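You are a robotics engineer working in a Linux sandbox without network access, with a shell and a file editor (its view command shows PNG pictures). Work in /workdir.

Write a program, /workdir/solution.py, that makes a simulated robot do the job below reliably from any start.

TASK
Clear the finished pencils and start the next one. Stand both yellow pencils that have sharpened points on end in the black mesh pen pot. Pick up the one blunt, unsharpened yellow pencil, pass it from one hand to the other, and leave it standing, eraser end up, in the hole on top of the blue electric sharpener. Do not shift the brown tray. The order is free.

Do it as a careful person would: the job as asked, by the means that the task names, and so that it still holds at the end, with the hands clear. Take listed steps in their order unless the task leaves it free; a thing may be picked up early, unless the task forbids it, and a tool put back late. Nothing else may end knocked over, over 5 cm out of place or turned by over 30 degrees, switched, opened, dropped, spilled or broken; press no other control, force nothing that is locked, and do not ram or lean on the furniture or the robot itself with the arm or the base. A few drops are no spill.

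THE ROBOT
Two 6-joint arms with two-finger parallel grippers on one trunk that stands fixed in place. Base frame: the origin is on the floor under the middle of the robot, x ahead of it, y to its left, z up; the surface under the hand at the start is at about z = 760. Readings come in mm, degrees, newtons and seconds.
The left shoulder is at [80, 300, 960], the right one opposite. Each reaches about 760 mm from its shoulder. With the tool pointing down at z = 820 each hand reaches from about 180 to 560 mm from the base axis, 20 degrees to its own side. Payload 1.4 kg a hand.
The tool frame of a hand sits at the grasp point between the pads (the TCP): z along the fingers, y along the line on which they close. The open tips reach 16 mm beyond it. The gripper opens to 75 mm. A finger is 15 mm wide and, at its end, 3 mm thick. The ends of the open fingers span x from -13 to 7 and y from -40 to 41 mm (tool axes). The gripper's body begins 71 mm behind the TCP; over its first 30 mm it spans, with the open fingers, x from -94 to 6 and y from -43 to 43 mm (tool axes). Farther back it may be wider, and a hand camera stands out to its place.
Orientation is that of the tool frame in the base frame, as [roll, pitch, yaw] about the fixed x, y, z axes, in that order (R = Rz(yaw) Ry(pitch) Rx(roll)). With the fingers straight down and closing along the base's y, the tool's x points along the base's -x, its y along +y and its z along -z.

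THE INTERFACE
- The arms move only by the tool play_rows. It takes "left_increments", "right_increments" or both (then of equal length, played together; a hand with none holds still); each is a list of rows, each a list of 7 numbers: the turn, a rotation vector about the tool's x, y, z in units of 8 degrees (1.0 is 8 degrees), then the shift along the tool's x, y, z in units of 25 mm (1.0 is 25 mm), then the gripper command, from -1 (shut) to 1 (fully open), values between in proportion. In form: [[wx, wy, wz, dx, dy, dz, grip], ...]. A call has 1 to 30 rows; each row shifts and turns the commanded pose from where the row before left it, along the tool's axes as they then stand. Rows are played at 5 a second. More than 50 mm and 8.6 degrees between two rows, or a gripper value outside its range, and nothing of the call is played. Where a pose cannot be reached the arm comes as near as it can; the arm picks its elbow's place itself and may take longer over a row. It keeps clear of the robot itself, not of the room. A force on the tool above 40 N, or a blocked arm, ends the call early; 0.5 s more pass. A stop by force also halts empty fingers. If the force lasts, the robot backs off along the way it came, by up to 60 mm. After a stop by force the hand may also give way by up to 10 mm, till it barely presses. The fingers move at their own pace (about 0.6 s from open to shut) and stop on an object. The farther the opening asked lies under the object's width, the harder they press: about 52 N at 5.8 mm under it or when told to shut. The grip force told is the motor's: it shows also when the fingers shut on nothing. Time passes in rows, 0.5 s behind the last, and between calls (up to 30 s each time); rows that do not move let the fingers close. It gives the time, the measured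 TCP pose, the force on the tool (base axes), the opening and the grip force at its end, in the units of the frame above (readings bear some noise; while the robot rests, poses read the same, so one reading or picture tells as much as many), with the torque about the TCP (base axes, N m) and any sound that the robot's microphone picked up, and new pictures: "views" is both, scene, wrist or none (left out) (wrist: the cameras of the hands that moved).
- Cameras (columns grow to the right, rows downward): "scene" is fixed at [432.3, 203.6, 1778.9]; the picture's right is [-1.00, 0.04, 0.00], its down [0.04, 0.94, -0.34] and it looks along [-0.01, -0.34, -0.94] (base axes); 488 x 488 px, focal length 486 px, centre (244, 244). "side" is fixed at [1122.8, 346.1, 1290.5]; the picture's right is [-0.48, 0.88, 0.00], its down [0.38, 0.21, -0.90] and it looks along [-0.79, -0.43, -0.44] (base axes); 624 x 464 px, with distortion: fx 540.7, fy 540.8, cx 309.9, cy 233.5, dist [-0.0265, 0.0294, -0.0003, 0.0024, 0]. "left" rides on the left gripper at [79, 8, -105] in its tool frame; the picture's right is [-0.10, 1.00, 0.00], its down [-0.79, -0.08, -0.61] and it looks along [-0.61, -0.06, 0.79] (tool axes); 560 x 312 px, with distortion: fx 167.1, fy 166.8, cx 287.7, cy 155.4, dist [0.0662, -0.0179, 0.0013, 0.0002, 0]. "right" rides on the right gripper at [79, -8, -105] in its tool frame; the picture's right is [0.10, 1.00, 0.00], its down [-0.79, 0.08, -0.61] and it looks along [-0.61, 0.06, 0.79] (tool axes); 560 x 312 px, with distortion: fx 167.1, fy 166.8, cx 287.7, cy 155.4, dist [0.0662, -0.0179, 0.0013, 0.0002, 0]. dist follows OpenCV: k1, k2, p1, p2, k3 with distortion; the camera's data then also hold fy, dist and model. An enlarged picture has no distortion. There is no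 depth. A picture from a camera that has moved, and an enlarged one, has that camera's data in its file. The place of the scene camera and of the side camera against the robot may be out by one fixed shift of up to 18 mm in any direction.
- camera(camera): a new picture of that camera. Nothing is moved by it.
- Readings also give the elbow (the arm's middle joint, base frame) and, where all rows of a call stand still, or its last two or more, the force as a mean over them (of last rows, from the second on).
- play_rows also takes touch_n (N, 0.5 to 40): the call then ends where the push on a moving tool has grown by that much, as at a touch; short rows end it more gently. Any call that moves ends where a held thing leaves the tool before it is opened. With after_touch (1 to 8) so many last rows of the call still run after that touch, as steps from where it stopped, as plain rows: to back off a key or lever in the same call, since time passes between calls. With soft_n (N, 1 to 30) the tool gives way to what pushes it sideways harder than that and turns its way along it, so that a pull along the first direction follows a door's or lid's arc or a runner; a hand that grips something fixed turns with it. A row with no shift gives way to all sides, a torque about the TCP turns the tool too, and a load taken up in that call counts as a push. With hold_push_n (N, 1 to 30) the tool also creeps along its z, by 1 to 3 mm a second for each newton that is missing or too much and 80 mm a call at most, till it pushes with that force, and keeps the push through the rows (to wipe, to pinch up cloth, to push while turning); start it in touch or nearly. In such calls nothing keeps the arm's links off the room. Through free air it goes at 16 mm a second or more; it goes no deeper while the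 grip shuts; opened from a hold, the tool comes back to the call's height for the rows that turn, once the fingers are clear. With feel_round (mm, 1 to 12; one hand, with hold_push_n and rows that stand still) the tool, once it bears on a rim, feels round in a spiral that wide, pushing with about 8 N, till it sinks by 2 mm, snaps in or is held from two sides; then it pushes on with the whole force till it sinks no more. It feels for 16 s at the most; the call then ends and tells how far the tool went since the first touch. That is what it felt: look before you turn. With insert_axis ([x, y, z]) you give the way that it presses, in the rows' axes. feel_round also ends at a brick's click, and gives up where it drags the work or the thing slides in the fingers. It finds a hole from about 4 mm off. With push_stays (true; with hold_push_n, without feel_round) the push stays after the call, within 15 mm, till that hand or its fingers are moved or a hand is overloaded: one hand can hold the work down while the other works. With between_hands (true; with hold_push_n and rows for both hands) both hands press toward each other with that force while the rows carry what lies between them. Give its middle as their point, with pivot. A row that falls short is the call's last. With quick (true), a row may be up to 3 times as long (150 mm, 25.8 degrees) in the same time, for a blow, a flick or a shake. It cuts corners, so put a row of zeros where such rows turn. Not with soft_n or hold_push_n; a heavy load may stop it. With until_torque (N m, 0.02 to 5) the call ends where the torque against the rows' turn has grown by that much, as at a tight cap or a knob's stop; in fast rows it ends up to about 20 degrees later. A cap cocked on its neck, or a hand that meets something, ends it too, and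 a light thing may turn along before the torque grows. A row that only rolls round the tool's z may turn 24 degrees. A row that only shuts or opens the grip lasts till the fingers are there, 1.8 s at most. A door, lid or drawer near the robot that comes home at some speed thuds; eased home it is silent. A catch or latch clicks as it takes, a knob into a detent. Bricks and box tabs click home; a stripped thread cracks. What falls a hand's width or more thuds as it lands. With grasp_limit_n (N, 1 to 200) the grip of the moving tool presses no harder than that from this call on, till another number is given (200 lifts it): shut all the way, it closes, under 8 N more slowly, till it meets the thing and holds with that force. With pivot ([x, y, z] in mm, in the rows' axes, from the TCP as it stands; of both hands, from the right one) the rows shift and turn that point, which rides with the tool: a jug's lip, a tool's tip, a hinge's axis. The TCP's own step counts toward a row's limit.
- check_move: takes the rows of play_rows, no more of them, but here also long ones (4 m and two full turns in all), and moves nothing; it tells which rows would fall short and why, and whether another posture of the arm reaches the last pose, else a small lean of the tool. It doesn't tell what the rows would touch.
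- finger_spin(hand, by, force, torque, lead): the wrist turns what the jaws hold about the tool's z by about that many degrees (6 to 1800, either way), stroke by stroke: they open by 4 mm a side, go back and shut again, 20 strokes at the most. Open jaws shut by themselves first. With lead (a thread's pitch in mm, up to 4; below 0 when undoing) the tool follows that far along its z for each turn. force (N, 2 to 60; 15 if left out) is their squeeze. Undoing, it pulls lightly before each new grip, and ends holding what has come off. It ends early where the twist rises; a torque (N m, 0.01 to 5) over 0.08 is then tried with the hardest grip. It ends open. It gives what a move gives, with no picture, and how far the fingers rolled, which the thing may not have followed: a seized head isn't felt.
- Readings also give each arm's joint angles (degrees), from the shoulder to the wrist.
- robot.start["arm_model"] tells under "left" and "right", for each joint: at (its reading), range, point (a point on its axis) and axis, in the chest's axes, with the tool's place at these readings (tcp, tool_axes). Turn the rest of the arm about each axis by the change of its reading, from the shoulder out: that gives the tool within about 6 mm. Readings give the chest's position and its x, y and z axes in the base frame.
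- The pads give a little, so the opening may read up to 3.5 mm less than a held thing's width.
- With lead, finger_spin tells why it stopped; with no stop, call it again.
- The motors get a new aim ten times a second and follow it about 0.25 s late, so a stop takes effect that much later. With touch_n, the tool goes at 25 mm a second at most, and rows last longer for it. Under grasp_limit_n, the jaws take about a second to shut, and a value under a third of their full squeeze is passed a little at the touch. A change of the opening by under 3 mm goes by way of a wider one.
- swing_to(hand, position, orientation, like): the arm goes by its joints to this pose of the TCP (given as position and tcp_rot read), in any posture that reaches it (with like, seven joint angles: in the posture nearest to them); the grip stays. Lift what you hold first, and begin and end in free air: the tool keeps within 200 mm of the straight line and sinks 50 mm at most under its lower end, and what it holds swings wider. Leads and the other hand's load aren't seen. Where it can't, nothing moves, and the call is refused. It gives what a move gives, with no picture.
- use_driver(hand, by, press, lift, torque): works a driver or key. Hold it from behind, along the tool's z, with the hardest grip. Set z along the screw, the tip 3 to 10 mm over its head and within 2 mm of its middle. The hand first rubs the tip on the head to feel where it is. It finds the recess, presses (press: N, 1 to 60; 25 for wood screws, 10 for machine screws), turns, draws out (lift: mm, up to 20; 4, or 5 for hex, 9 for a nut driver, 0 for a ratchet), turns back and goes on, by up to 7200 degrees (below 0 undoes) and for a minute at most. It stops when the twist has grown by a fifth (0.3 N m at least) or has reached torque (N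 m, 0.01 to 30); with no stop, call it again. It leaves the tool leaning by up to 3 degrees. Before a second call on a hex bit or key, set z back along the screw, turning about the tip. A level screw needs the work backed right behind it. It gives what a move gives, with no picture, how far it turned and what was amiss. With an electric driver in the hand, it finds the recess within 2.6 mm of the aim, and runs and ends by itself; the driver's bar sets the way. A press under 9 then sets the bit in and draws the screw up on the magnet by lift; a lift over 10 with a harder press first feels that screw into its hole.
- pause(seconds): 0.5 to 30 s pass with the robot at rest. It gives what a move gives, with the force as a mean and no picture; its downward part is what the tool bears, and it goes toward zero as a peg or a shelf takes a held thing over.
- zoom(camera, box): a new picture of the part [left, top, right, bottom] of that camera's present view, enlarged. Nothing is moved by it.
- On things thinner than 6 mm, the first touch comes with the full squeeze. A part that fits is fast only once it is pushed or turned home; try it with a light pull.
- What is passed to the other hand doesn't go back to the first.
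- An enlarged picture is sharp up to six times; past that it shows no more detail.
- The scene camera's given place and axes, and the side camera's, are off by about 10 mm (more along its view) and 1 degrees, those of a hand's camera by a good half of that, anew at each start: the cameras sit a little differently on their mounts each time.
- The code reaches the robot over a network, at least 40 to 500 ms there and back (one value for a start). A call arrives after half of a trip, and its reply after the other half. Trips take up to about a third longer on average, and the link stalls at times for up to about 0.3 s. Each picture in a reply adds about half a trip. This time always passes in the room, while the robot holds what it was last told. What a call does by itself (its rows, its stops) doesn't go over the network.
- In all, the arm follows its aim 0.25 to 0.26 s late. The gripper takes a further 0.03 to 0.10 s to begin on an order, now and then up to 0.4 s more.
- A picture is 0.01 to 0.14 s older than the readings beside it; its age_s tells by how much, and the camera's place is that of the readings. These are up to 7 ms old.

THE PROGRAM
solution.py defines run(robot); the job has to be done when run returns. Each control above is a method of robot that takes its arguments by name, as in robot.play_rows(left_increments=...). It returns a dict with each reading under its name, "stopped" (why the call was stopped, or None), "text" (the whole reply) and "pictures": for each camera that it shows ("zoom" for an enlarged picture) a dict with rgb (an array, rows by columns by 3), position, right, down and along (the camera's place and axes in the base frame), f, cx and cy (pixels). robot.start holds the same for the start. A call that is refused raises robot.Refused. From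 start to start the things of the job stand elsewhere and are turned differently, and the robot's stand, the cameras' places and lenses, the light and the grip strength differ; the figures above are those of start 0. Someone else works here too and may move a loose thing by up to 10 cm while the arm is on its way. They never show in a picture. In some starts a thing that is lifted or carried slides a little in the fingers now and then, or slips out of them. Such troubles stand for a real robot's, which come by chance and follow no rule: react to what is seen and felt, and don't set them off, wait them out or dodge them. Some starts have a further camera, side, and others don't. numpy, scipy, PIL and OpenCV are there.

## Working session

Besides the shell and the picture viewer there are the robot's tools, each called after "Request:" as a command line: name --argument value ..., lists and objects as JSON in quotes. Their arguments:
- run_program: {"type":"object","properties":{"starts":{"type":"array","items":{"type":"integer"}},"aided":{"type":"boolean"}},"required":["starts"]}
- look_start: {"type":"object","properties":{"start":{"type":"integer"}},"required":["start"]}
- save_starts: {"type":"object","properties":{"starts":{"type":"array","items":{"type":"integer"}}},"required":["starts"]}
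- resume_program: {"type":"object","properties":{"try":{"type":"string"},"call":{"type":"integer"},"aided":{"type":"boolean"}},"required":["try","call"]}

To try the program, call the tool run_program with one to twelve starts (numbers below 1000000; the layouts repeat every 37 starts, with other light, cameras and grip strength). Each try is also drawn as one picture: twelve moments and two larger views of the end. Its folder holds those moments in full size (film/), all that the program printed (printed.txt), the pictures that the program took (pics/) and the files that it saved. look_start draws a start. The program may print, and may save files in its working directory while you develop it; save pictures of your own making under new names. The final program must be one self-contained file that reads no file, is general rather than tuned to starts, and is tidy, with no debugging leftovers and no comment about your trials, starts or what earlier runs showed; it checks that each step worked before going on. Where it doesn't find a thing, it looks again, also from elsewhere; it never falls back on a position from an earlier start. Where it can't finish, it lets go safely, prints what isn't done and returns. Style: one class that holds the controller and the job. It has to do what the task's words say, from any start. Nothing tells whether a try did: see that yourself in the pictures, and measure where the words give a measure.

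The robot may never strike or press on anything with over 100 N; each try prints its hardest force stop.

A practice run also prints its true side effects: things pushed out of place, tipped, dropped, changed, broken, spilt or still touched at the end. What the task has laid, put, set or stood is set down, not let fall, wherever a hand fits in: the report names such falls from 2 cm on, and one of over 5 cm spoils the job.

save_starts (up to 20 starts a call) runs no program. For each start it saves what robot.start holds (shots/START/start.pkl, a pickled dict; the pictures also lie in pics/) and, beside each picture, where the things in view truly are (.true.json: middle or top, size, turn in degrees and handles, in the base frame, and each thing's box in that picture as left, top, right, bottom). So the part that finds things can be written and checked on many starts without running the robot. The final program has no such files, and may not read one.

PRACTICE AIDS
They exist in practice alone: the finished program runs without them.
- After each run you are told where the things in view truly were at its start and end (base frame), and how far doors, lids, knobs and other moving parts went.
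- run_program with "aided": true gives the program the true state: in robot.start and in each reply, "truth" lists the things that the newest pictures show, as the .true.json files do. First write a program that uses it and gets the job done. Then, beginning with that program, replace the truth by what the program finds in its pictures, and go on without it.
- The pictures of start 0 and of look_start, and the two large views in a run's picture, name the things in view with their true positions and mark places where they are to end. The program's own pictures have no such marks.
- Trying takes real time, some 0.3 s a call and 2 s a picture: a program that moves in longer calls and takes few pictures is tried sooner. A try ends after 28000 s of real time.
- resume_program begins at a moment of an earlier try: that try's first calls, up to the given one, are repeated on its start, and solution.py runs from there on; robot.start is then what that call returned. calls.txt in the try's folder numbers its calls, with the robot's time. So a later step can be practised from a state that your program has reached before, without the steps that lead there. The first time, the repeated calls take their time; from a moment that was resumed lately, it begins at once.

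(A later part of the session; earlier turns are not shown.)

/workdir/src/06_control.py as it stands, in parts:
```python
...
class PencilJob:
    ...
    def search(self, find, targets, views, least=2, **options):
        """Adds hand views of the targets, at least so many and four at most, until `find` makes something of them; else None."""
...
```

```bash
cd /workdir; cat > tools/odd.py <<'E'
import sys,glob,re
for d in sorted(sum([glob.glob(f'/workdir/runs/{r}*') for r in sys.argv[1:]],[])):
    L=open(d+'/log.txt').read().split('\n'); print('==',d[-12:],L[-2][:70])
    for i,l in enumerate(L):
        odd=any(k in l for k in ('!!','Trouble','no route','no pick','None','play off','seated False'))
        if m:=re.search(r'at([-\d.]+) ang([-\d.]+) .* -> at([-\d.]+) ang([-\d.]+)',l):
            a,b,c,e=map(float,m.groups()); odd|=abs(a-c)>6 or abs((b-e+180)%360-180)>3
        if 'glide' in l and 'False' in l: odd|=not L[i+1].startswith('   shut')
        if m:=re.search(r'shut . ([\d.]+)',l): odd|=not 5.5<float(m[1])<7.8
        if odd: print(l[:135])
E
python3 tools/odd.py 015; grep -B3 -A6 Trouble runs/015_start118/log.txt | cut -c1-180; head -9 runs/014_start111/log.txt | cut -c1-180
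```

```text
== 015_start113 [c308 p100 t593 r1004] misses [3.  0.5 6.4 1.1]
   play off 8 left miss [-2.9  0.9 -4.3] 0.7deg F[-1.3  1.1  0.8] [-23. -12. 122.  24. -28.  93.] elbow min 121.3 t: 19.5 left_position
   play off 10 left miss [ 1.2 -1.2  5.1] 0.4deg F[-0.9  4.  -1.5] [-56.  20.  85.  80. -50.  89.] elbow min 85.0 t: 23.3 left_position
   play off 109 right miss [-0.4 -0.8  7.6] 1.1deg F[-0.2 -0.2  2.5] [21.  54.5 44.  -3.2  9.1 12.4] elbow min 44.0 t: 220.1 left_posit
   play off 111 left miss [-2.5  0.5  5.8] 0.8deg F[-3.8  1.7 -1.4] [ -9.1  35.2  54.8  13.8  27.6 -93. ] elbow min 54.8 t: 225.7 left_
   play off 120 right miss [ -0.9  -0.3 -15.5] 1.9deg F[ 5.3  2.6 -0.8] [ 24.3  49.   72.8 -26.4  12.4  13.1] elbow min 58.8 t: 237.8 l
   play off 129 right miss [1.7 0.6 4.8] 1.1deg F[-4.7 -2.7 -1.1] [19.4 41.1 57.6 75.3  1.2 11.8] elbow min 57.6 t: 265.9 left_position
   glide r False 10 miss [0.5 0.2 1.3] 0.4deg F[2.6 1.6 5.5]
   play off 194 left miss [-1.8  1.3 -6.7] 1.2deg F[-0.6  0.5 -1.7] [-31.5  55.3  43.9  81.7   0.9 -71.3] elbow min 43.9 t: 369.3 left_
   play off 195 left miss [-2.1  3.   7.2] 1.0deg F[-7.4  3.  -0.3] [-27.5  61.3  31.9   0.6  -3.5  -0.6] elbow min 31.9 t: 375.8 left_
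   play off 206 left miss [-0.4 -1.8 -7.9] 1.2deg F[ 5.3 -2.8 -2.2] [-28.   53.2  66.8 -26.4  -3.9  -0.6] elbow min 50.4 t: 393.8 left_
   play off 237 left miss [-2.1  0.2  5. ] 0.9deg F[ 1.6 -3.  -0.4] [-29.6  -1.8 125.3  -9.6  40.2  84.7] elbow min 95.3 t: 456.7 left_
   play off 261 right miss [ 2.7  0.6 -6. ] 1.0deg F[ 1.1 -0.2  1.7] [ 41.2  -3.7 112.3 -26.8 -47.4 -82.7] elbow min 75.8 t: 499.6 left
   play off 265 right miss [-1.5  2.5  5.8] 0.8deg F[-6.4 -1.5  1. ] [ 27.6  41.5  70.5  16.8 -50.3 100.4] elbow min 70.5 t: 512.3 left
   play off 268 right miss [ 11.  -10.2  -2.9] 1.4deg F[5.3 1.8 2. ] [ 29.4  50.4  22.1  41.5 -56.5 -91.6] elbow min 22.1 t: 522.9 left
   play off 296 left miss [ 1.6 -0.4 -5.8] 0.9deg F[-1.1 -1.3 -3. ] [40. -5. 75. 70. -0. -0.] elbow min 75.0 t: 558.7 left_position: [3
   play off 298 right miss [3.  5.6 1.4] 1.4deg F[ 1.5 -1.8  1.4] [-40.  -5.  75.  70.   0.   0.] elbow min 22.8 t: 567.1 left_position
== 015_start114 [c309 p100 t629 r1030] misses [2.6 0.6 7.1 1. ]
   play off 18 left miss [-0.1 -3.2  4.3] 0.8deg F[-2.7  1.5 -2. ] [-37.  42.  26.  82.  -8.  54.] elbow min 26.0 t: 36.8 left_position
   play off 37 left miss [-2.2  2.8 -5.6] 1.4deg F[-3.  -1.  -1.2] [ -3.  36.  60.  87.  54. -62.] elbow min 36.5 t: 74.7 left_position
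   play off 85 right miss [-4.1 -2.2 -8.2] 1.5deg F[3.1 1.5 0.6] [ 24.7  64.2  24.9  88.8 -16.  -79.1] elbow min 18.0 t: 193.2 left_pos
   play off 88 right miss [4.3 1.2 7.2] 1.3deg F[ 0.6 -0.1  1.5] [ 24.9  64.8  31.9  81.1 -16.  -78.8] elbow min 27.2 t: 196.1 left_pos
   play off 109 right miss [0.3 3.6 4.5] 0.7deg F[-6.8 -3.8  0.6] [ 29.3  69.   27.9  79.3 -15.7 -74.1] elbow min 27.9 t: 223.8 left_po
   play off 111 right miss [-0.8 -3.7 -7.5] 0.8deg F[ 6.   3.4 -0.5] [36.8 45.2 60.7 59.  -1.3 -3. ] elbow min 19.6 t: 230.6 left_posit
   play off 115 right miss [3.2 0.1 4.9] 0.8deg F[-4.2 -3.5  0.7] [36.9 52.9 58.4 53.7 -1.1 -2.3] elbow min 58.4 t: 238.1 left_position
   play off 139 left miss [ 4.5 -3.   7.1] 1.3deg F[ 0.9 -0.1  1.4] [-44.7  56.4  41.3  83.1   1.4  95.1] elbow min 41.3 t: 287.0 left_
   play off 159 left miss [-2.5  2.8 -6.5] 1.1deg F[ 0.5 -0.3 -1.7] [-44.7  56.6  41.   83.1   1.2  95.2] elbow min 41.0 t: 313.8 left_
   play off 161 left miss [0.1 4.5 2.5] 1.1deg F[-1.8  0.4  0.9] [-30.5  42.6  57.6   3.6 -17.6  -7.5] elbow min 42.3 t: 322.5 left_pos
   play off 164 right miss [-2.1 -0.3  8. ] 0.9deg F[-1.1 -0.6 -0.7] [ 10.4  34.8  71.5 -15.5 -53.5 -99.3] elbow min 71.5 t: 331.9 left
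   play off 174 left miss [-7.   0.6  1.2] 0.7deg F[-0.1  0.  -2.8] [40. -5. 75. 70. -0. -0.] elbow min 75.0 t: 351.4 left_position: [3
   play off 211 right miss [-1.3 -0.5 -7.3] 0.8deg F[ 0.8  0.4 -1.9] [  8.3  60.3  33.9  63.9 -54.4  93.1] elbow min 33.9 t: 424.6 left
   play off 219 right miss [3.6 3.  9.9] 1.5deg F[-3.1 -1.5  0.7] [12.9 49.8 42.8 67.8 16.9  5. ] elbow min 42.8 t: 448.3 left_position
   play off 222 right miss [-6.8 -2.1 -7.3] 1.8deg F[-5.   0.6  0.5] [11.7 53.9 43.4 62.7 16.5  3.9] elbow min 42.3 t: 451.6 left_posit
   play off 273 right miss [ 0.  -1.9  5.1] 0.9deg F[-7.4 -3.1 -2.3] [ 29.4  50.4  22.1  41.5 -56.5 -91.6] elbow min 22.1 t: 560.6 left
== 015_start115 [c315 p100 t635 r1029] misses [3.7 0.6 6.7 1.3]
   play off 8 left miss [-1.3  0.3 -5.2] 0.7deg F[-0.1  0.4  1.7] [-23. -12. 122.  24. -28.  93.] elbow min 121.4 t: 20.0 left_position
   play off 12 left miss [1.  1.2 8.2] 0.9deg F[-6.1  2.9 -2.4] [-25.  43.  40.  87. -36.  95.] elbow min 40.0 t: 27.3 left_position: [
   play off 14 left miss [-1.6  0.1 -5.1] 0.5deg F[ 4.5 -1.5  0.6] [-27.  36.  55.  54.   5.  97.] elbow min 39.9 t: 30.8 left_position
   play off 23 left miss [ 2.9 -1.3  6.9] 1.2deg F[-4.6  0.8 -2. ] [-14.  35.  45.  79. -12. -89.] elbow min 45.0 t: 50.0 left_position
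   play off 37 left miss [-3.7 -0.1 -5.5] 1.5deg F[4.6 0.2 0.5] [ -3.  36.  60.  87.  54. -62.] elbow min 37.3 t: 74.0 left_position: [
   play off 48 right miss [-2.4 -0.6 -4.8] 0.6deg F[ 3.2  1.  -0.1] [ 27.  36.  55.  54.  -5. -97.] elbow min 41.2 t: 99.2 left_positio
   play off 52 right miss [2.7 1.1 6. ] 0.9deg F[-1.5 -2.4 -3.6] [ 37.  42.  26.  82.   8. -54.] elbow min 26.0 t: 104.9 left_position:
   play off 61 right miss [-3.5 -1.7 -3.2] 0.6deg F[3.2 0.5 0.6] [ -1.  -3. 111.  31. -10.  98.] elbow min 43.0 t: 126.1 left_position:
   play off 106 right miss [-2.3 -4.1 -3. ] 0.9deg F[ 7.   3.5 -1.3] [ 30.1  61.7  42.8  65.6 -12.3 -47.5] elbow min 33.7 t: 216.8 left
   play off 111 left miss [ 0.1 -2.6 11.4] 1.3deg F[-3.1  1.5  1.1] [-18.4  55.7  41.5   6.8  34.8 100.7] elbow min 41.5 t: 235.0 left_
   play off 120 right miss [-0.6 -2.5 -5.1] 0.7deg F[ 3.  -0.1 -1.5] [ 24.4  56.   72.5 -41.8  24.3  -1.6] elbow min 59.2 t: 247.7 left
   play off 131 right miss [1.5 2.  6.8] 1.0deg F[-6.3 -1.2  0. ] [11.3 47.4 45.4 80.2  0.5  4.1] elbow min 45.4 t: 282.4 left_position
   play off 134 right miss [-4.3  0.7 -4.5] 1.0deg F[-5.8 -0.9  1.2] [11.3 51.5 46.3 75.2  0.4  3.7] elbow min 45.5 t: 285.6 left_posit
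   play off 154 right miss [ 5.5 -0.1  1.8] 1.1deg F[-1.7 -1.7  1. ] [ 28.8  39.9  82.8  49.9  -2.2 -11.6] elbow min 82.8 t: 317.4 left
   glide r False 11 miss [-0.6  0.1  1. ] 0.1deg F[-2.7 -0.7  7.4]
   play off 199 right miss [-3.1 -0.8 -4.3] 0.7deg F[-4.7 -3.4  0.8] [31.3 68.  30.8 74.2 -1.9 -9.1] elbow min 30.8 t: 389.2 left_posit
   grip [70, 71] at155.0 ang-8.0 y[0. 0.] dep5.6 -> None
   play off 206 left miss [  7.3  12.3 -14.4] 2.0deg F[-0.2 -0.4  0.7] [-10.4  34.8  71.5 -15.5  53.5  99.3] elbow min 54.8 t: 414.5 le
   play off 215 right miss [ 0.4  0.2 -5.9] 1.1deg F[ 5.8  1.  -1.8] [ 21.5  50.2  79.3 -43.4   9.6   0.8] elbow min 65.5 t: 427.4 left
   play off 217 left miss [ 0.  -4.6  1.9] 1.7deg F[1.9 0.  0.8] [40. -5. 75. 70. -0. -0.] elbow min 71.9 t: 435.9 left_position: [328.
   play off 218 right miss [-2.5  0.3  3.6] 1.7deg F[ 1.7 -0.1  1.6] [-40.  -5.  75.  70.   0.   0.] elbow min 75.0 t: 442.6 left_posit
   play off 227 right miss [-4.1 -1.3 -4.7] 1.0deg F[-8.9 -1.6  0. ] [ 6.3 58.5 34.3 74.3 14.5  0.3] elbow min 33.3 t: 458.9 left_posit
   play off 262 right miss [14.6  8.9 -4.2] 6.5deg F[-11.5   3.1  -3.6] [  8.3  61.6  16.8 109.2 -60.8 -16.1] elbow min 16.8 t: 513.9 l
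   play off 263 right miss [ 0.   0.4 22.2] 6.3deg F[-0.3  0.6 -1.9] [-40.  -5.  75.  70.   0.   0.] elbow min 25.3 t: 519.4 left_posit
   play off 273 right miss [ 0.8 -3.4  7.6] 1.3deg F[-6.3 -2.7 -3.5] [ 29.4  50.4  22.1  41.5 -56.5 -91.6] elbow min 22.1 t: 552.9 left
   play off 301 left miss [ 5.  -1.4  1.2] 0.4deg F[-2.8 -1.9 -2.8] [40. -5. 75. 70. -0. -0.] elbow min 75.0 t: 592.2 left_position: [3
   play off 309 right miss [-5.4 -1.6 -3.6] 1.5deg F[-2.3 -6.7 -0.9] [ 66.   40.6  51.2  79.2  40.6 -68.6] elbow min 51.2 t: 615.7 left
== 015_start116 [c252 p89 t482 r814] misses [3.  0.5 6.6 0.9]
   play off 59 right miss [0.  2.  6.4] 1.0deg F[0.4 0.5 2.3] [39. 42. 38. 74.  6. 78.] elbow min 38.0 t: 113.1 left_position: [332.3, 
   play off 61 right miss [-2.7 -2.  -4.9] 0.9deg F[3.8 0.3 0.6] [ -1.  -3. 111.  31. -10.  98.] elbow min 42.6 t: 117.3 left_position:
   play off 84 right miss [3.2 2.  4. ] 0.5deg F[-4.6 -3.4  0.3] [26.5 57.9 37.3 78.7  3.4 26.7] elbow min 37.3 t: 177.6 left_position:
   play off 104 right miss [-3.8 -2.2 -3.2] 0.9deg F[ 3.7  2.2 -1. ] [25.6 65.8 34.3 73.3  3.1 25.9] elbow min 34.3 t: 199.4 left_posit
   grip [46, 47] at145.0 ang-8.0 y[0. 0.] dep5.6 -> at151.2 ang-7.1 y[0.1 0.3] dep6.7
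   play off 114 right miss [-0.  -1.7 -5.2] 0.6deg F[-1.6 -0.9 -1.7] [ 36.8  40.2  66.4 -10.3  24.7   5. ] elbow min 66.4 t: 219.7 left
   play off 115 right miss [ 2.4 -0.3  6.7] 0.4deg F[ 0.4 -0.1  2.1] [ 38.6  47.8  81.4 -32.8  26.5   5.3] elbow min 68.3 t: 224.5 left
   play off 145 right miss [-1.6  2.3 -6. ] 0.6deg F[ 0.2 -0.7 -3. ] [19.4 24.6 88.8 28.1  7.5  9.2] elbow min 88.8 t: 276.7 left_posit
   play off 153 right miss [ 1.8 -0.9  7.7] 0.9deg F[-5.8 -1.6  0.8] [ 14.8  61.7  47.6  39.7 -56.6 104.8] elbow min 47.6 t: 295.7 left
   play off 157 right miss [-1.1  0.7 -7.6] 1.0deg F[ 1.1  0.7 -1.7] [ 10.7  55.9  45.6  53.2 -58.5  98.1] elbow min 45.6 t: 300.2 left
   play off 159 right miss [-3.9  2.8  2.3] 0.3deg F[ 2.5 -0.3  1.4] [-40.  -5.  75.  70.   0.   0.] elbow min 46.8 t: 311.1 left_posit
   play off 165 right miss [ 5.2 -1.2  3.8] 0.9deg F[-5.  -1.4 -0.5] [13.5 50.9 40.4 69.  17.1  5.2] elbow min 40.4 t: 323.8 left_posit
   play off 168 right miss [-4.5 -2.6 -4.5] 1.1deg F[-2.3  0.1  1.4] [12.1 55.2 40.5 64.2 16.7  4. ] elbow min 39.4 t: 326.6 left_posit
   play off 183 right miss [-1.7 -1.3 -5.3] 1.6deg F[-3.9 -0.8  0. ] [ 18.2  44.2  66.2  69.8 -54.2  15.6] elbow min 37.1 t: 350.0 left
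   play off 187 left miss [3.9 5.1 0. ] 0.9deg F[ 3.2 -2.3  0.1] [-47.4  -3.9 123.4   2.8  17.6  72.9] elbow min 76.7 t: 361.5 left_pos
   play off 191 left miss [-5.4 -5.5 -0.8] 0.9deg F[-1.   2.4  0.5] [-49.3   3.8 119.9  -1.7  15.9  71.8] elbow min 119.9 t: 364.6 left
   play off 206 right miss [3.8 2.  6.7] 2.0deg F[-4.   1.9  0.8] [ 11.9  46.   56.2  87.7 -53.6   5.4] elbow min 56.2 t: 384.0 left_po
== 015_start117 [c261 p90 t542 r926] misses [2.3 0.4 4.3 0.8]
   play off 65 right miss [-4.5 -2.5 -0.3] 0.8deg F[-3.3  3.2 -0.8] [-18.  19.  85.  83. -46.  71.] elbow min 85.0 t: 134.8 left_positi
   grip [60, 61] at145.0 ang156.0 y[-0.  0.] dep2.4 -> None
   play off 185 right miss [ 0.9 -1.9 -4.8] 0.7deg F[ 0.2 -1.5 -3. ] [12.9 47.4 47.3 75.  16.   8. ] elbow min 47.3 t: 389.3 left_posit
   play off 210 right miss [9.1 1.4 3.2] 3.8deg F[2.5 1.9 0.7] [ 13.   54.4  18.1 102.5 -38.2  29.6] elbow min 18.1 t: 432.3 left_posit
   play off 211 right miss [-3.9  0.3 12.7] 3.3deg F[ 0.7 -0.2  0.8] [-40.  -5.  75.  70.   0.   0.] elbow min 22.1 t: 436.9 left_posit
== 015_start118 [c379 p129 t775 r1263] misses [3.  0.6 6.1 1.1]
   play off 27 left miss [-0.9  5.6  0.2] 0.9deg F[ 4.4 -0.4  0.7] [  1.  -3. 111.  31.  10. -98.] elbow min 42.7 t: 51.5 left_position
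   play off 113 left miss [-1.5 -2.9  3.8] 0.7deg F[-5.1  0.3 -1.1] [ -0.8  54.5  26.  -27.1  63.9  59.8] elbow min 26.0 t: 212.4 left_
   play off 122 right miss [-0.5 -1.3 -8.5] 1.3deg F[ 6.2  3.  -2. ] [ 25.5  66.1  57.  -43.3  25.1 -10.6] elbow min 38.5 t: 223.8 left
   play off 126 right miss [-0.4 -3.2 -4.7] 1.2deg F[ 2.5 -1.2  2. ] [-40.  -5.  75.  70.   0.   0.] elbow min 57.1 t: 241.4 left_posit
   play off 136 right miss [-2.9  4.5  3. ] 0.6deg F[-6.8 -1.7 -0.1] [15.8 52.1 38.6 66.8  3.4  7.9] elbow min 38.6 t: 270.0 left_posit
   glide r False 8 miss [1.2 0.5 0.9] 0.4deg F[3.5 2.  3.2]
   play off 170 right miss [ 0.9 -3.1 -4.2] 0.7deg F[ 4.9  3.9 -2.5] [38.6 57.5 38.9 80.2 21.3 78.1] elbow min 38.9 t: 316.9 left_posit
   play off 183 right miss [ 0.8 -0.7  5.5] 0.8deg F[-4.5 -3.7 -0.4] [ 40.3  59.6  35.9  85.5  -0.6 -99.4] elbow min 35.9 t: 359.3 left
Trouble: the pencil is no longer where it was seen.
   play off 187 right miss [-2.6 -2.2 -5.1] 1.3deg F[ 1.9 -0.4  0.9] [-40.  -5.  75.  70.   0.   0.] elbow min 37.6 t: 368.2 left_posit
   play off 193 right miss [-0.9  4.8  3.8] 0.9deg F[-1.2  0.4  1.1] [  8.7  11.8  79.4  -1.2  -1.7 -57.8] elbow min 75.9 t: 380.3 left
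   play off 201 left miss [ 1.9 -0.3  5.6] 1.2deg F[3.8 0.1 2. ] [-5.1 52.8 25.6 67.9 65.7 98.8] elbow min 25.6 t: 406.4 left_position:
   play off 206 right miss [ 6.1 -0.6  3.9] 1.1deg F[-6.  -5.  -0.1] [ 40.1  60.7  33.7  86.6  -0.6 -98.8] elbow min 33.7 t: 427.0 left
   play off 209 right miss [-4.3  1.7 -5. ] 0.6deg F[1.5 0.2 1.1] [ 39.9  62.   39.6  79.5  -0.6 -99.2] elbow min 32.4 t: 429.4 left_po
   play off 235 right miss [  0.6  -1.9 -10.2] 1.2deg F[ 6.2  2.4 -1.4] [ 13.5  58.6  45.7 -13.2  13.6  21. ] elbow min 45.7 t: 467.4 l
   play off 236 right miss [ 2.5 -0.6 16. ] 1.3deg F[-9.5 -2.9  2.7] [ 17.6  72.7  43.5 -24.9  17.6  21.1] elbow min 43.5 t: 472.1 left
   play off 240 right miss [ -0.9  -0.1 -11.5] 1.0deg F[ 6.4  0.8 -2.4] [ 19.   58.7  64.6 -32.1  19.   21.1] elbow min 47.9 t: 476.4 l
   play off 256 right miss [ 3.   3.5 10.2] 1.8deg F[-0.2  0.3  0.9] [12.1 55.2 36.1 60.8 16.9  1.4] elbow min 36.1 t: 530.0 left_posit
Trouble: the pencil is no longer where it was seen.
   play off 264 right miss [ 3.9 -0.4 -6.2] 1.0deg F[-0.4 -0.7  1.6] [  8.7  11.8  79.4  -1.2  -1.7 -57.8] elbow min 74.1 t: 545.1 left
   play off 280 right miss [3.7 3.2 3.8] 0.7deg F[-7.  -2.1 -0.9] [12.8 50.6 42.  67.8 16.8  4.5] elbow min 42.0 t: 599.3 left_position
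   play off 283 right miss [-5.2 -4.1 -2.7] 0.5deg F[-0.4  0.7  1. ] [11.5 53.9 44.1 62.1 16.2  3. ] elbow min 41.1 t: 601.8 left_posit
   play off 299 left miss [-1.6  0.8 -4.4] 1.6deg F[-0.5  1.5  0.5] [-51.9  15.9  95.   -2.8 -56.1  48.3] elbow min 75.6 t: 629.1 left_
   play off 370 left miss [-2.8  0.2  5. ] 0.8deg F[-6.9 -1.3 -2.1] [  8.1  54.3  25.  -18.1  62.7  66.2] elbow min 25.0 t: 746.4 left_
   play off 377 left miss [-2.5 -2.9  4.8] 0.7deg F[-1.   0.6  0.5] [-28.3  30.5  37.7  74.2  -0.6 -20.8] elbow min 37.7 t: 769.6 left_
== 015_start144 [c392 p118 t792 r1299] misses [3.5 0.5 6.7 0.9]
   play off 14 left miss [-1.5  0.7 -5.1] 0.8deg F[ 1.9 -1.5 -0.7] [-27.  36.  55.  54.   5.  97.] elbow min 40.9 t: 29.4 left_position
   play off 16 left miss [ 1.4 -2.2  5.5] 0.8deg F[-6.9  2.  -3.4] [-16.  45.  29.  87.  12.  84.] elbow min 29.0 t: 32.1 left_position
   play off 37 left miss [ 0.6  3.7 -5.4] 0.9deg F[5.9 0.5 0.4] [ -3.  36.  60.  87.  54. -62.] elbow min 36.0 t: 69.3 left_position: [
   play off 48 right miss [ 1.4 -0.8 -5.4] 0.6deg F[6.  2.1 1.6] [ 27.  36.  55.  54.  -5. -97.] elbow min 42.2 t: 93.2 left_position: 
   play off 50 right miss [-1.6  1.1  5.8] 0.8deg F[-3.6 -1.4 -1.2] [ 16.  45.  29.  87. -12. -84.] elbow min 29.0 t: 95.9 left_positio
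   play off 85 left miss [ 0.2 -4.5  9.6] 1.1deg F[-5.9  5.8 -1.3] [-42.7  50.7  39.9  29.8 -20.9   1.4] elbow min 39.9 t: 176.3 left_p
   play off 113 right miss [-1.7 -1.  -5.8] 1.0deg F[ 0.2 -0.6 -1.1] [ 28.7  64.4  24.8  81.  -12.1 -47.9] elbow min 24.8 t: 231.7 left
   play off 118 right miss [0.9 1.  6.1] 0.6deg F[0.1 0.  1.7] [34.9 63.8 36.8 76.4 14.2 74.3] elbow min 31.8 t: 248.2 left_position: [
   play off 152 right miss [-2.2 -1.7 -4.2] 0.4deg F[ 5.5  5.6 -0.8] [ 42.2  62.1  42.1  77.2  -0.6 -98. ] elbow min 42.1 t: 305.2 left
   play off 155 right miss [-2.4  1.2  6.7] 0.3deg F[0.1 1.3 1.8] [ 21.7  58.3  44.9 -18.3  21.6   8.3] elbow min 18.0 t: 316.7 left_po
   play off 162 right miss [ 0.8 -0.1 -6.2] 0.7deg F[ 4.   1.7 -1. ] [ 21.8  56.9  48.2 -20.6  21.8   7.9] elbow min 48.2 t: 328.5 left
   play off 163 right miss [ 3.6 -0.6  7.4] 0.8deg F[-7.2 -4.   2.4] [ 23.3  73.8  41.7 -31.1  23.3   7.7] elbow min 41.7 t: 333.4 left
   play off 167 right miss [ -2.4   0.9 -10.8] 0.6deg F[ 5.2  1.9 -3.2] [ 25.2  60.6  62.6 -38.9  25.1   7.5] elbow min 44.5 t: 337.9 l
   play off 177 right miss [4.  2.6 8.5] 1.0deg F[-5.8 -2.1  0. ] [16.3 42.  57.6 50.1  4.7  7.9] elbow min 57.6 t: 372.8 left_position
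   play off 180 right miss [-4.9 -2.1 -2.5] 0.9deg F[-1.9  1.   0.3] [16.  46.6 58.1 45.   4.3  7.2] elbow min 56.5 t: 375.6 left_posit
   play off 208 right miss [ 2.3 -1.5 -4.4] 0.3deg F[ 3.8  4.3 -1.9] [35.  42.6 68.4 38.5 -3.1 -3.9] elbow min 66.8 t: 415.7 left_posit
   play off 240 left miss [-0.3  3.8 -5.5] 0.7deg F[ 0.9  0.7 -1.1] [-41.1  59.6  34.2  86.5   0.7  99.1] elbow min 34.2 t: 474.2 left_
   play off 242 left miss [-3.   1.4  5.7] 0.8deg F[-1.4  0.3  1.1] [-30.   62.7  36.2 -15.4  -6.    9.7] elbow min 35.0 t: 482.3 left_
   grip [83, 84] at155.0 ang0.0 y[0. 0.] dep4.3 -> at163.1 ang-0.8 y[ 0.1 -0.8] dep3.8
   play off 258 left miss [ 1.7  0.  -9.7] 1.3deg F[ 6.2 -3.  -1.9] [-28.5  61.9  58.5 -37.4  -4.4   9.8] elbow min 36.3 t: 512.9 left_
   play off 270 left miss [-3.7  1.   8.6] 1.2deg F[-4.4  0.2  0.5] [  1.4  44.7  61.  -39.4  55.   94. ] elbow min 61.0 t: 548.1 left_
   play off 273 left miss [ 4.8  2.8 -3.4] 0.5deg F[2.2 0.7 1.1] [40. -5. 75. 70. -0. -0.] elbow min 61.9 t: 557.7 left_position: [346.
   play off 275 right miss [ 3.   1.7 11.4] 1.9deg F[7.9 1.4 3.4] [12.1 54.7 36.3 60.5 16.7  1.1] elbow min 36.3 t: 571.5 left_position
   play off 278 right miss [-3.  -0.1 -6.8] 1.5deg F[-5.  -0.9  0.6] [10.9 58.5 37.2 55.6 16.3  0.3] elbow min 36.5 t: 574.7 left_posit
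   grip [105, 106] at155.0 ang8.0 y[0. 0.] dep0.3 -> at161.2 ang8.2 y[-0.  -0.5] dep-3.6
   play off 324 right miss [ 2.3 -0.3 -6.5] 0.9deg F[-5.1 -3.2  0.1] [ 29.6  60.7  31.9  -9.7 -56.8 -62.5] elbow min 29.2 t: 659.5 left
   glide l False 13 miss [-0.1  0.4 17. ] 0.2deg F[-0.6 -0.8  2.2]
   play off 374 right miss [-4.1 -0.7 -5. ] 0.8deg F[ 2.4 -0.9  2.6] [-40.  -5.  75.  70.   0.   0.] elbow min 37.5 t: 735.4 left_posit
   play off 383 left miss [-4.4 -0.4  3.4] 0.5deg F[-6.8 -0.2 -0.6] [  1.4  44.7  61.  -39.4  55.   94. ] elbow min 61.0 t: 759.1 left_
   play off 387 right miss [4.3 2.4 3.8] 0.3deg F[-0.4  1.  -2.3] [-40.  -5.  75.  70.   0.   0.] elbow min 75.0 t: 775.5 left_position
   play off 390 left miss [-7.9  0.8 -2.6] 1.3deg F[-4.6  3.3 -2.4] [-28.3  30.5  37.7  74.2  -0.6 -20.8] elbow min 37.7 t: 785.9 left_
   play off 392 left miss [ 2.8  1.  -9.4] 0.7deg F[2.9 1.9 3.2] [40. -5. 75. 70. -0. -0.] elbow min 39.1 t: 791.6 left_position: [344.
== 015_start148 [c299 p99 t549 r928] misses [2.7 0.5 5.3 1. ]
   play off 25 left miss [ 1.7 -3.5  3.7] 0.8deg F[ 1.8 -0.8  1.8] [-39.  42.  38.  74.  -6. -78.] elbow min 38.0 t: 48.7 left_position
   play off 31 left miss [-3.2  3.8 -1.6] 1.0deg F[-5.6 -4.4 -2.5] [ 18.  19.  85.  83.  46. -71.] elbow min 85.0 t: 59.2 left_position
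   play off 35 left miss [-0.5 -2.9  6.4] 1.3deg F[-1.7 -0.7  1.2] [ -9.  51.  32.  76.  53. -89.] elbow min 32.0 t: 65.0 left_position
   play off 108 right miss [ 0.4 -0.9  6.2] 0.8deg F[-6.1 -0.9 -0.1] [15.9 57.9 35.5  6.6  3.7  8.6] elbow min 35.5 t: 204.9 left_posit
   play off 110 left miss [ 0.5  1.3 -4.8] 1.2deg F[-7.6  2.5  0. ] [-16.8  68.9  29.4 -37.9  28.5  68.5] elbow min 29.4 t: 211.8 left_
   play off 119 right miss [ -2.2  -0.9 -11.6] 1.5deg F[ 4.6  0.1 -1.2] [ 18.2  47.6  71.7 -19.    6.    8.8] elbow min 58.6 t: 223.1 l
   play off 120 left miss [ 2.2 -0.9 -4.7] 0.2deg F[3.  1.3 1. ] [40. -5. 75. 70. -0. -0.] elbow min 32.9 t: 229.9 left_position: [327.
   play off 128 right miss [1.2 3.3 4.3] 1.1deg F[-6.  -1.4 -1.7] [11.9 38.2 61.2 73.8  0.7  4.7] elbow min 61.2 t: 251.9 left_position
   play off 186 right miss [ 0.1 -3.9 -4.7] 0.9deg F[ 0.  -0.7 -1.2] [26.1 55.2 44.2 81.6 -0.3 26.1] elbow min 43.6 t: 338.3 left_posit
   play off 190 left miss [-4.1  0.   3.3] 0.9deg F[-6.5  0.6 -2.7] [-7.  44.3 34.1 26.  70.3 95.6] elbow min 34.1 t: 352.8 left_positi
   play off 194 right miss [-1.1  0.3  5.2] 0.8deg F[-6.5 -3.1 -0.7] [21.  52.8 49.  -7.3  8.9  1.3] elbow min 49.0 t: 354.9 left_posit
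   play off 199 right miss [-1.8  1.4 -6.7] 1.4deg F[ 5.3  1.4 -1.5] [ 22.   49.3  76.1 -30.8  10.    1.4] elbow min 62.3 t: 364.5 left
   play off 202 right miss [-5.1  1.1  4.4] 1.2deg F[ 0.2  1.  -2.4] [-40.  -5.  75.  70.   0.   0.] elbow min 75.0 t: 378.9 left_posit
[c181 p69 t346 r557] pick_up
   pick right at135.0 ang0.0 y[0. 0.] dep4.3 roll 0.0 merit 9.2 [579. -96. 764.] 
   play off 183 right miss [ 0.8 -0.7  5.5] 0.8deg F[-4.5 -3.7 -0.4] [ 40.3  59.6  35.9  85.5  -0.6 -99.4] elbow min 35.9 t: 359.3 left_position: [332.5, 529.3, 1103.7] left_tcp_ro
Trouble: the pencil is no longer where it was seen.
[c185 p71 t359 r579] look_round
   play off 187 right miss [-2.6 -2.2 -5.1] 1.3deg F[ 1.9 -0.4  0.9] [-40.  -5.  75.  70.   0.   0.] elbow min 37.6 t: 368.2 left_position: [332.4, 529.3, 1103.7] left_tcp_rot:
   play off 193 right miss [-0.9  4.8  3.8] 0.9deg F[-1.2  0.4  1.1] [  8.7  11.8  79.4  -1.2  -1.7 -57.8] elbow min 75.9 t: 380.3 left_position: [332.1, 529.5, 1103.7] left_tcp_ro
   potted 77 [-73, 30, 66, 32, 12, -91]
   play off 201 left miss [ 1.9 -0.3  5.6] 1.2deg F[3.8 0.1 2. ] [-5.1 52.8 25.6 67.9 65.7 98.8] elbow min 25.6 t: 406.4 left_position: [633.3, 116.5, 1039.8] left_tcp_rot:
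   pot [803.8 -81.5 856.9  41.3] shp [527.5 189.8 921.   83.9] potted 1 lying B[551, -249, 824, 741, -242, 819] S[437, 28, 764, 580, -97, 764]
--
[c255 p96 t524 r839] pick_up
   pick right at95.0 ang148.0 y[-0.  0.] dep3.1 roll -14.0 merit 5.2 [ 741. -242.  819.] 
   play off 256 right miss [ 3.   3.5 10.2] 1.8deg F[-0.2  0.3  0.9] [12.1 55.2 36.1 60.8 16.9  1.4] elbow min 36.1 t: 530.0 left_position: [333.6, 529.5, 1103.5] left_tcp_rot:
Trouble: the pencil is no longer where it was seen.
[c258 p98 t530 r849] look_round
   play off 264 right miss [ 3.9 -0.4 -6.2] 1.0deg F[-0.4 -0.7  1.6] [  8.7  11.8  79.4  -1.2  -1.7 -57.8] elbow min 74.1 t: 545.1 left_position: [333.3, 529.4, 1103.3] left_tcp_ro
   potted 104 [-19, -80, 58, 0, 36, -91] [-52, 61, 65, 32, -8, -91]
   pot [803.7 -81.5 856.9  41.3] shp [527.5 189.8 921.   83.9] potted 2 lying B[553, -248, 824, 743, -241, 820]
[c279 p108 t594 r934] pick_up
   pick right at145.0 ang156.0 y[-0.  0.] dep2.4 roll -14.0 merit 6.2 [ 743. -241.  820.] 
[c0 p0 t0 r0] calibrate
[c76 p36 t136 r244] look_round
   potted 40
   pot [737.1 -80.7 855.6  41.6] shp [432.5 139.8 920.9  83.8] potted 0 lying B[455, -298, 824, 645, -292, 820] S[450, -214, 820, 638, -190, 821] S[296, 34, 764, 453, -74, 764]
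[c83 p43 t136 r268] pick_up
   pick right at135.0 ang0.0 y[0. 0.] dep4.3 roll 0.0 merit 10.4 [296.  34. 764.] 
Trouble: the pencil is no longer where it was seen.
[c86 p45 t169 r281] look_round
   potted 51
```

```bash
cd /workdir; ls; wc -l src/*.py; cat build.sh; ls tries 2>/dev/null | tail -5
```

```text
__pycache__
build.sh
dev
pics
runs
shots
solution.py
src
src_old_1
src_old_2
start0
tools
view
  281 src/01_geometry.py
  110 src/02_pictures.py
  141 src/03_calibration.py
  357 src/04_finding.py
  281 src/05_planning.py
  599 src/06_control.py
 1769 total
#!/bin/bash
cd /workdir; cat src/0*.py "$@" > solution.py; python3 -m py_compile solution.py && python3 -m pyflakes solution.py 2>/dev/null; wc -l solution.py
```

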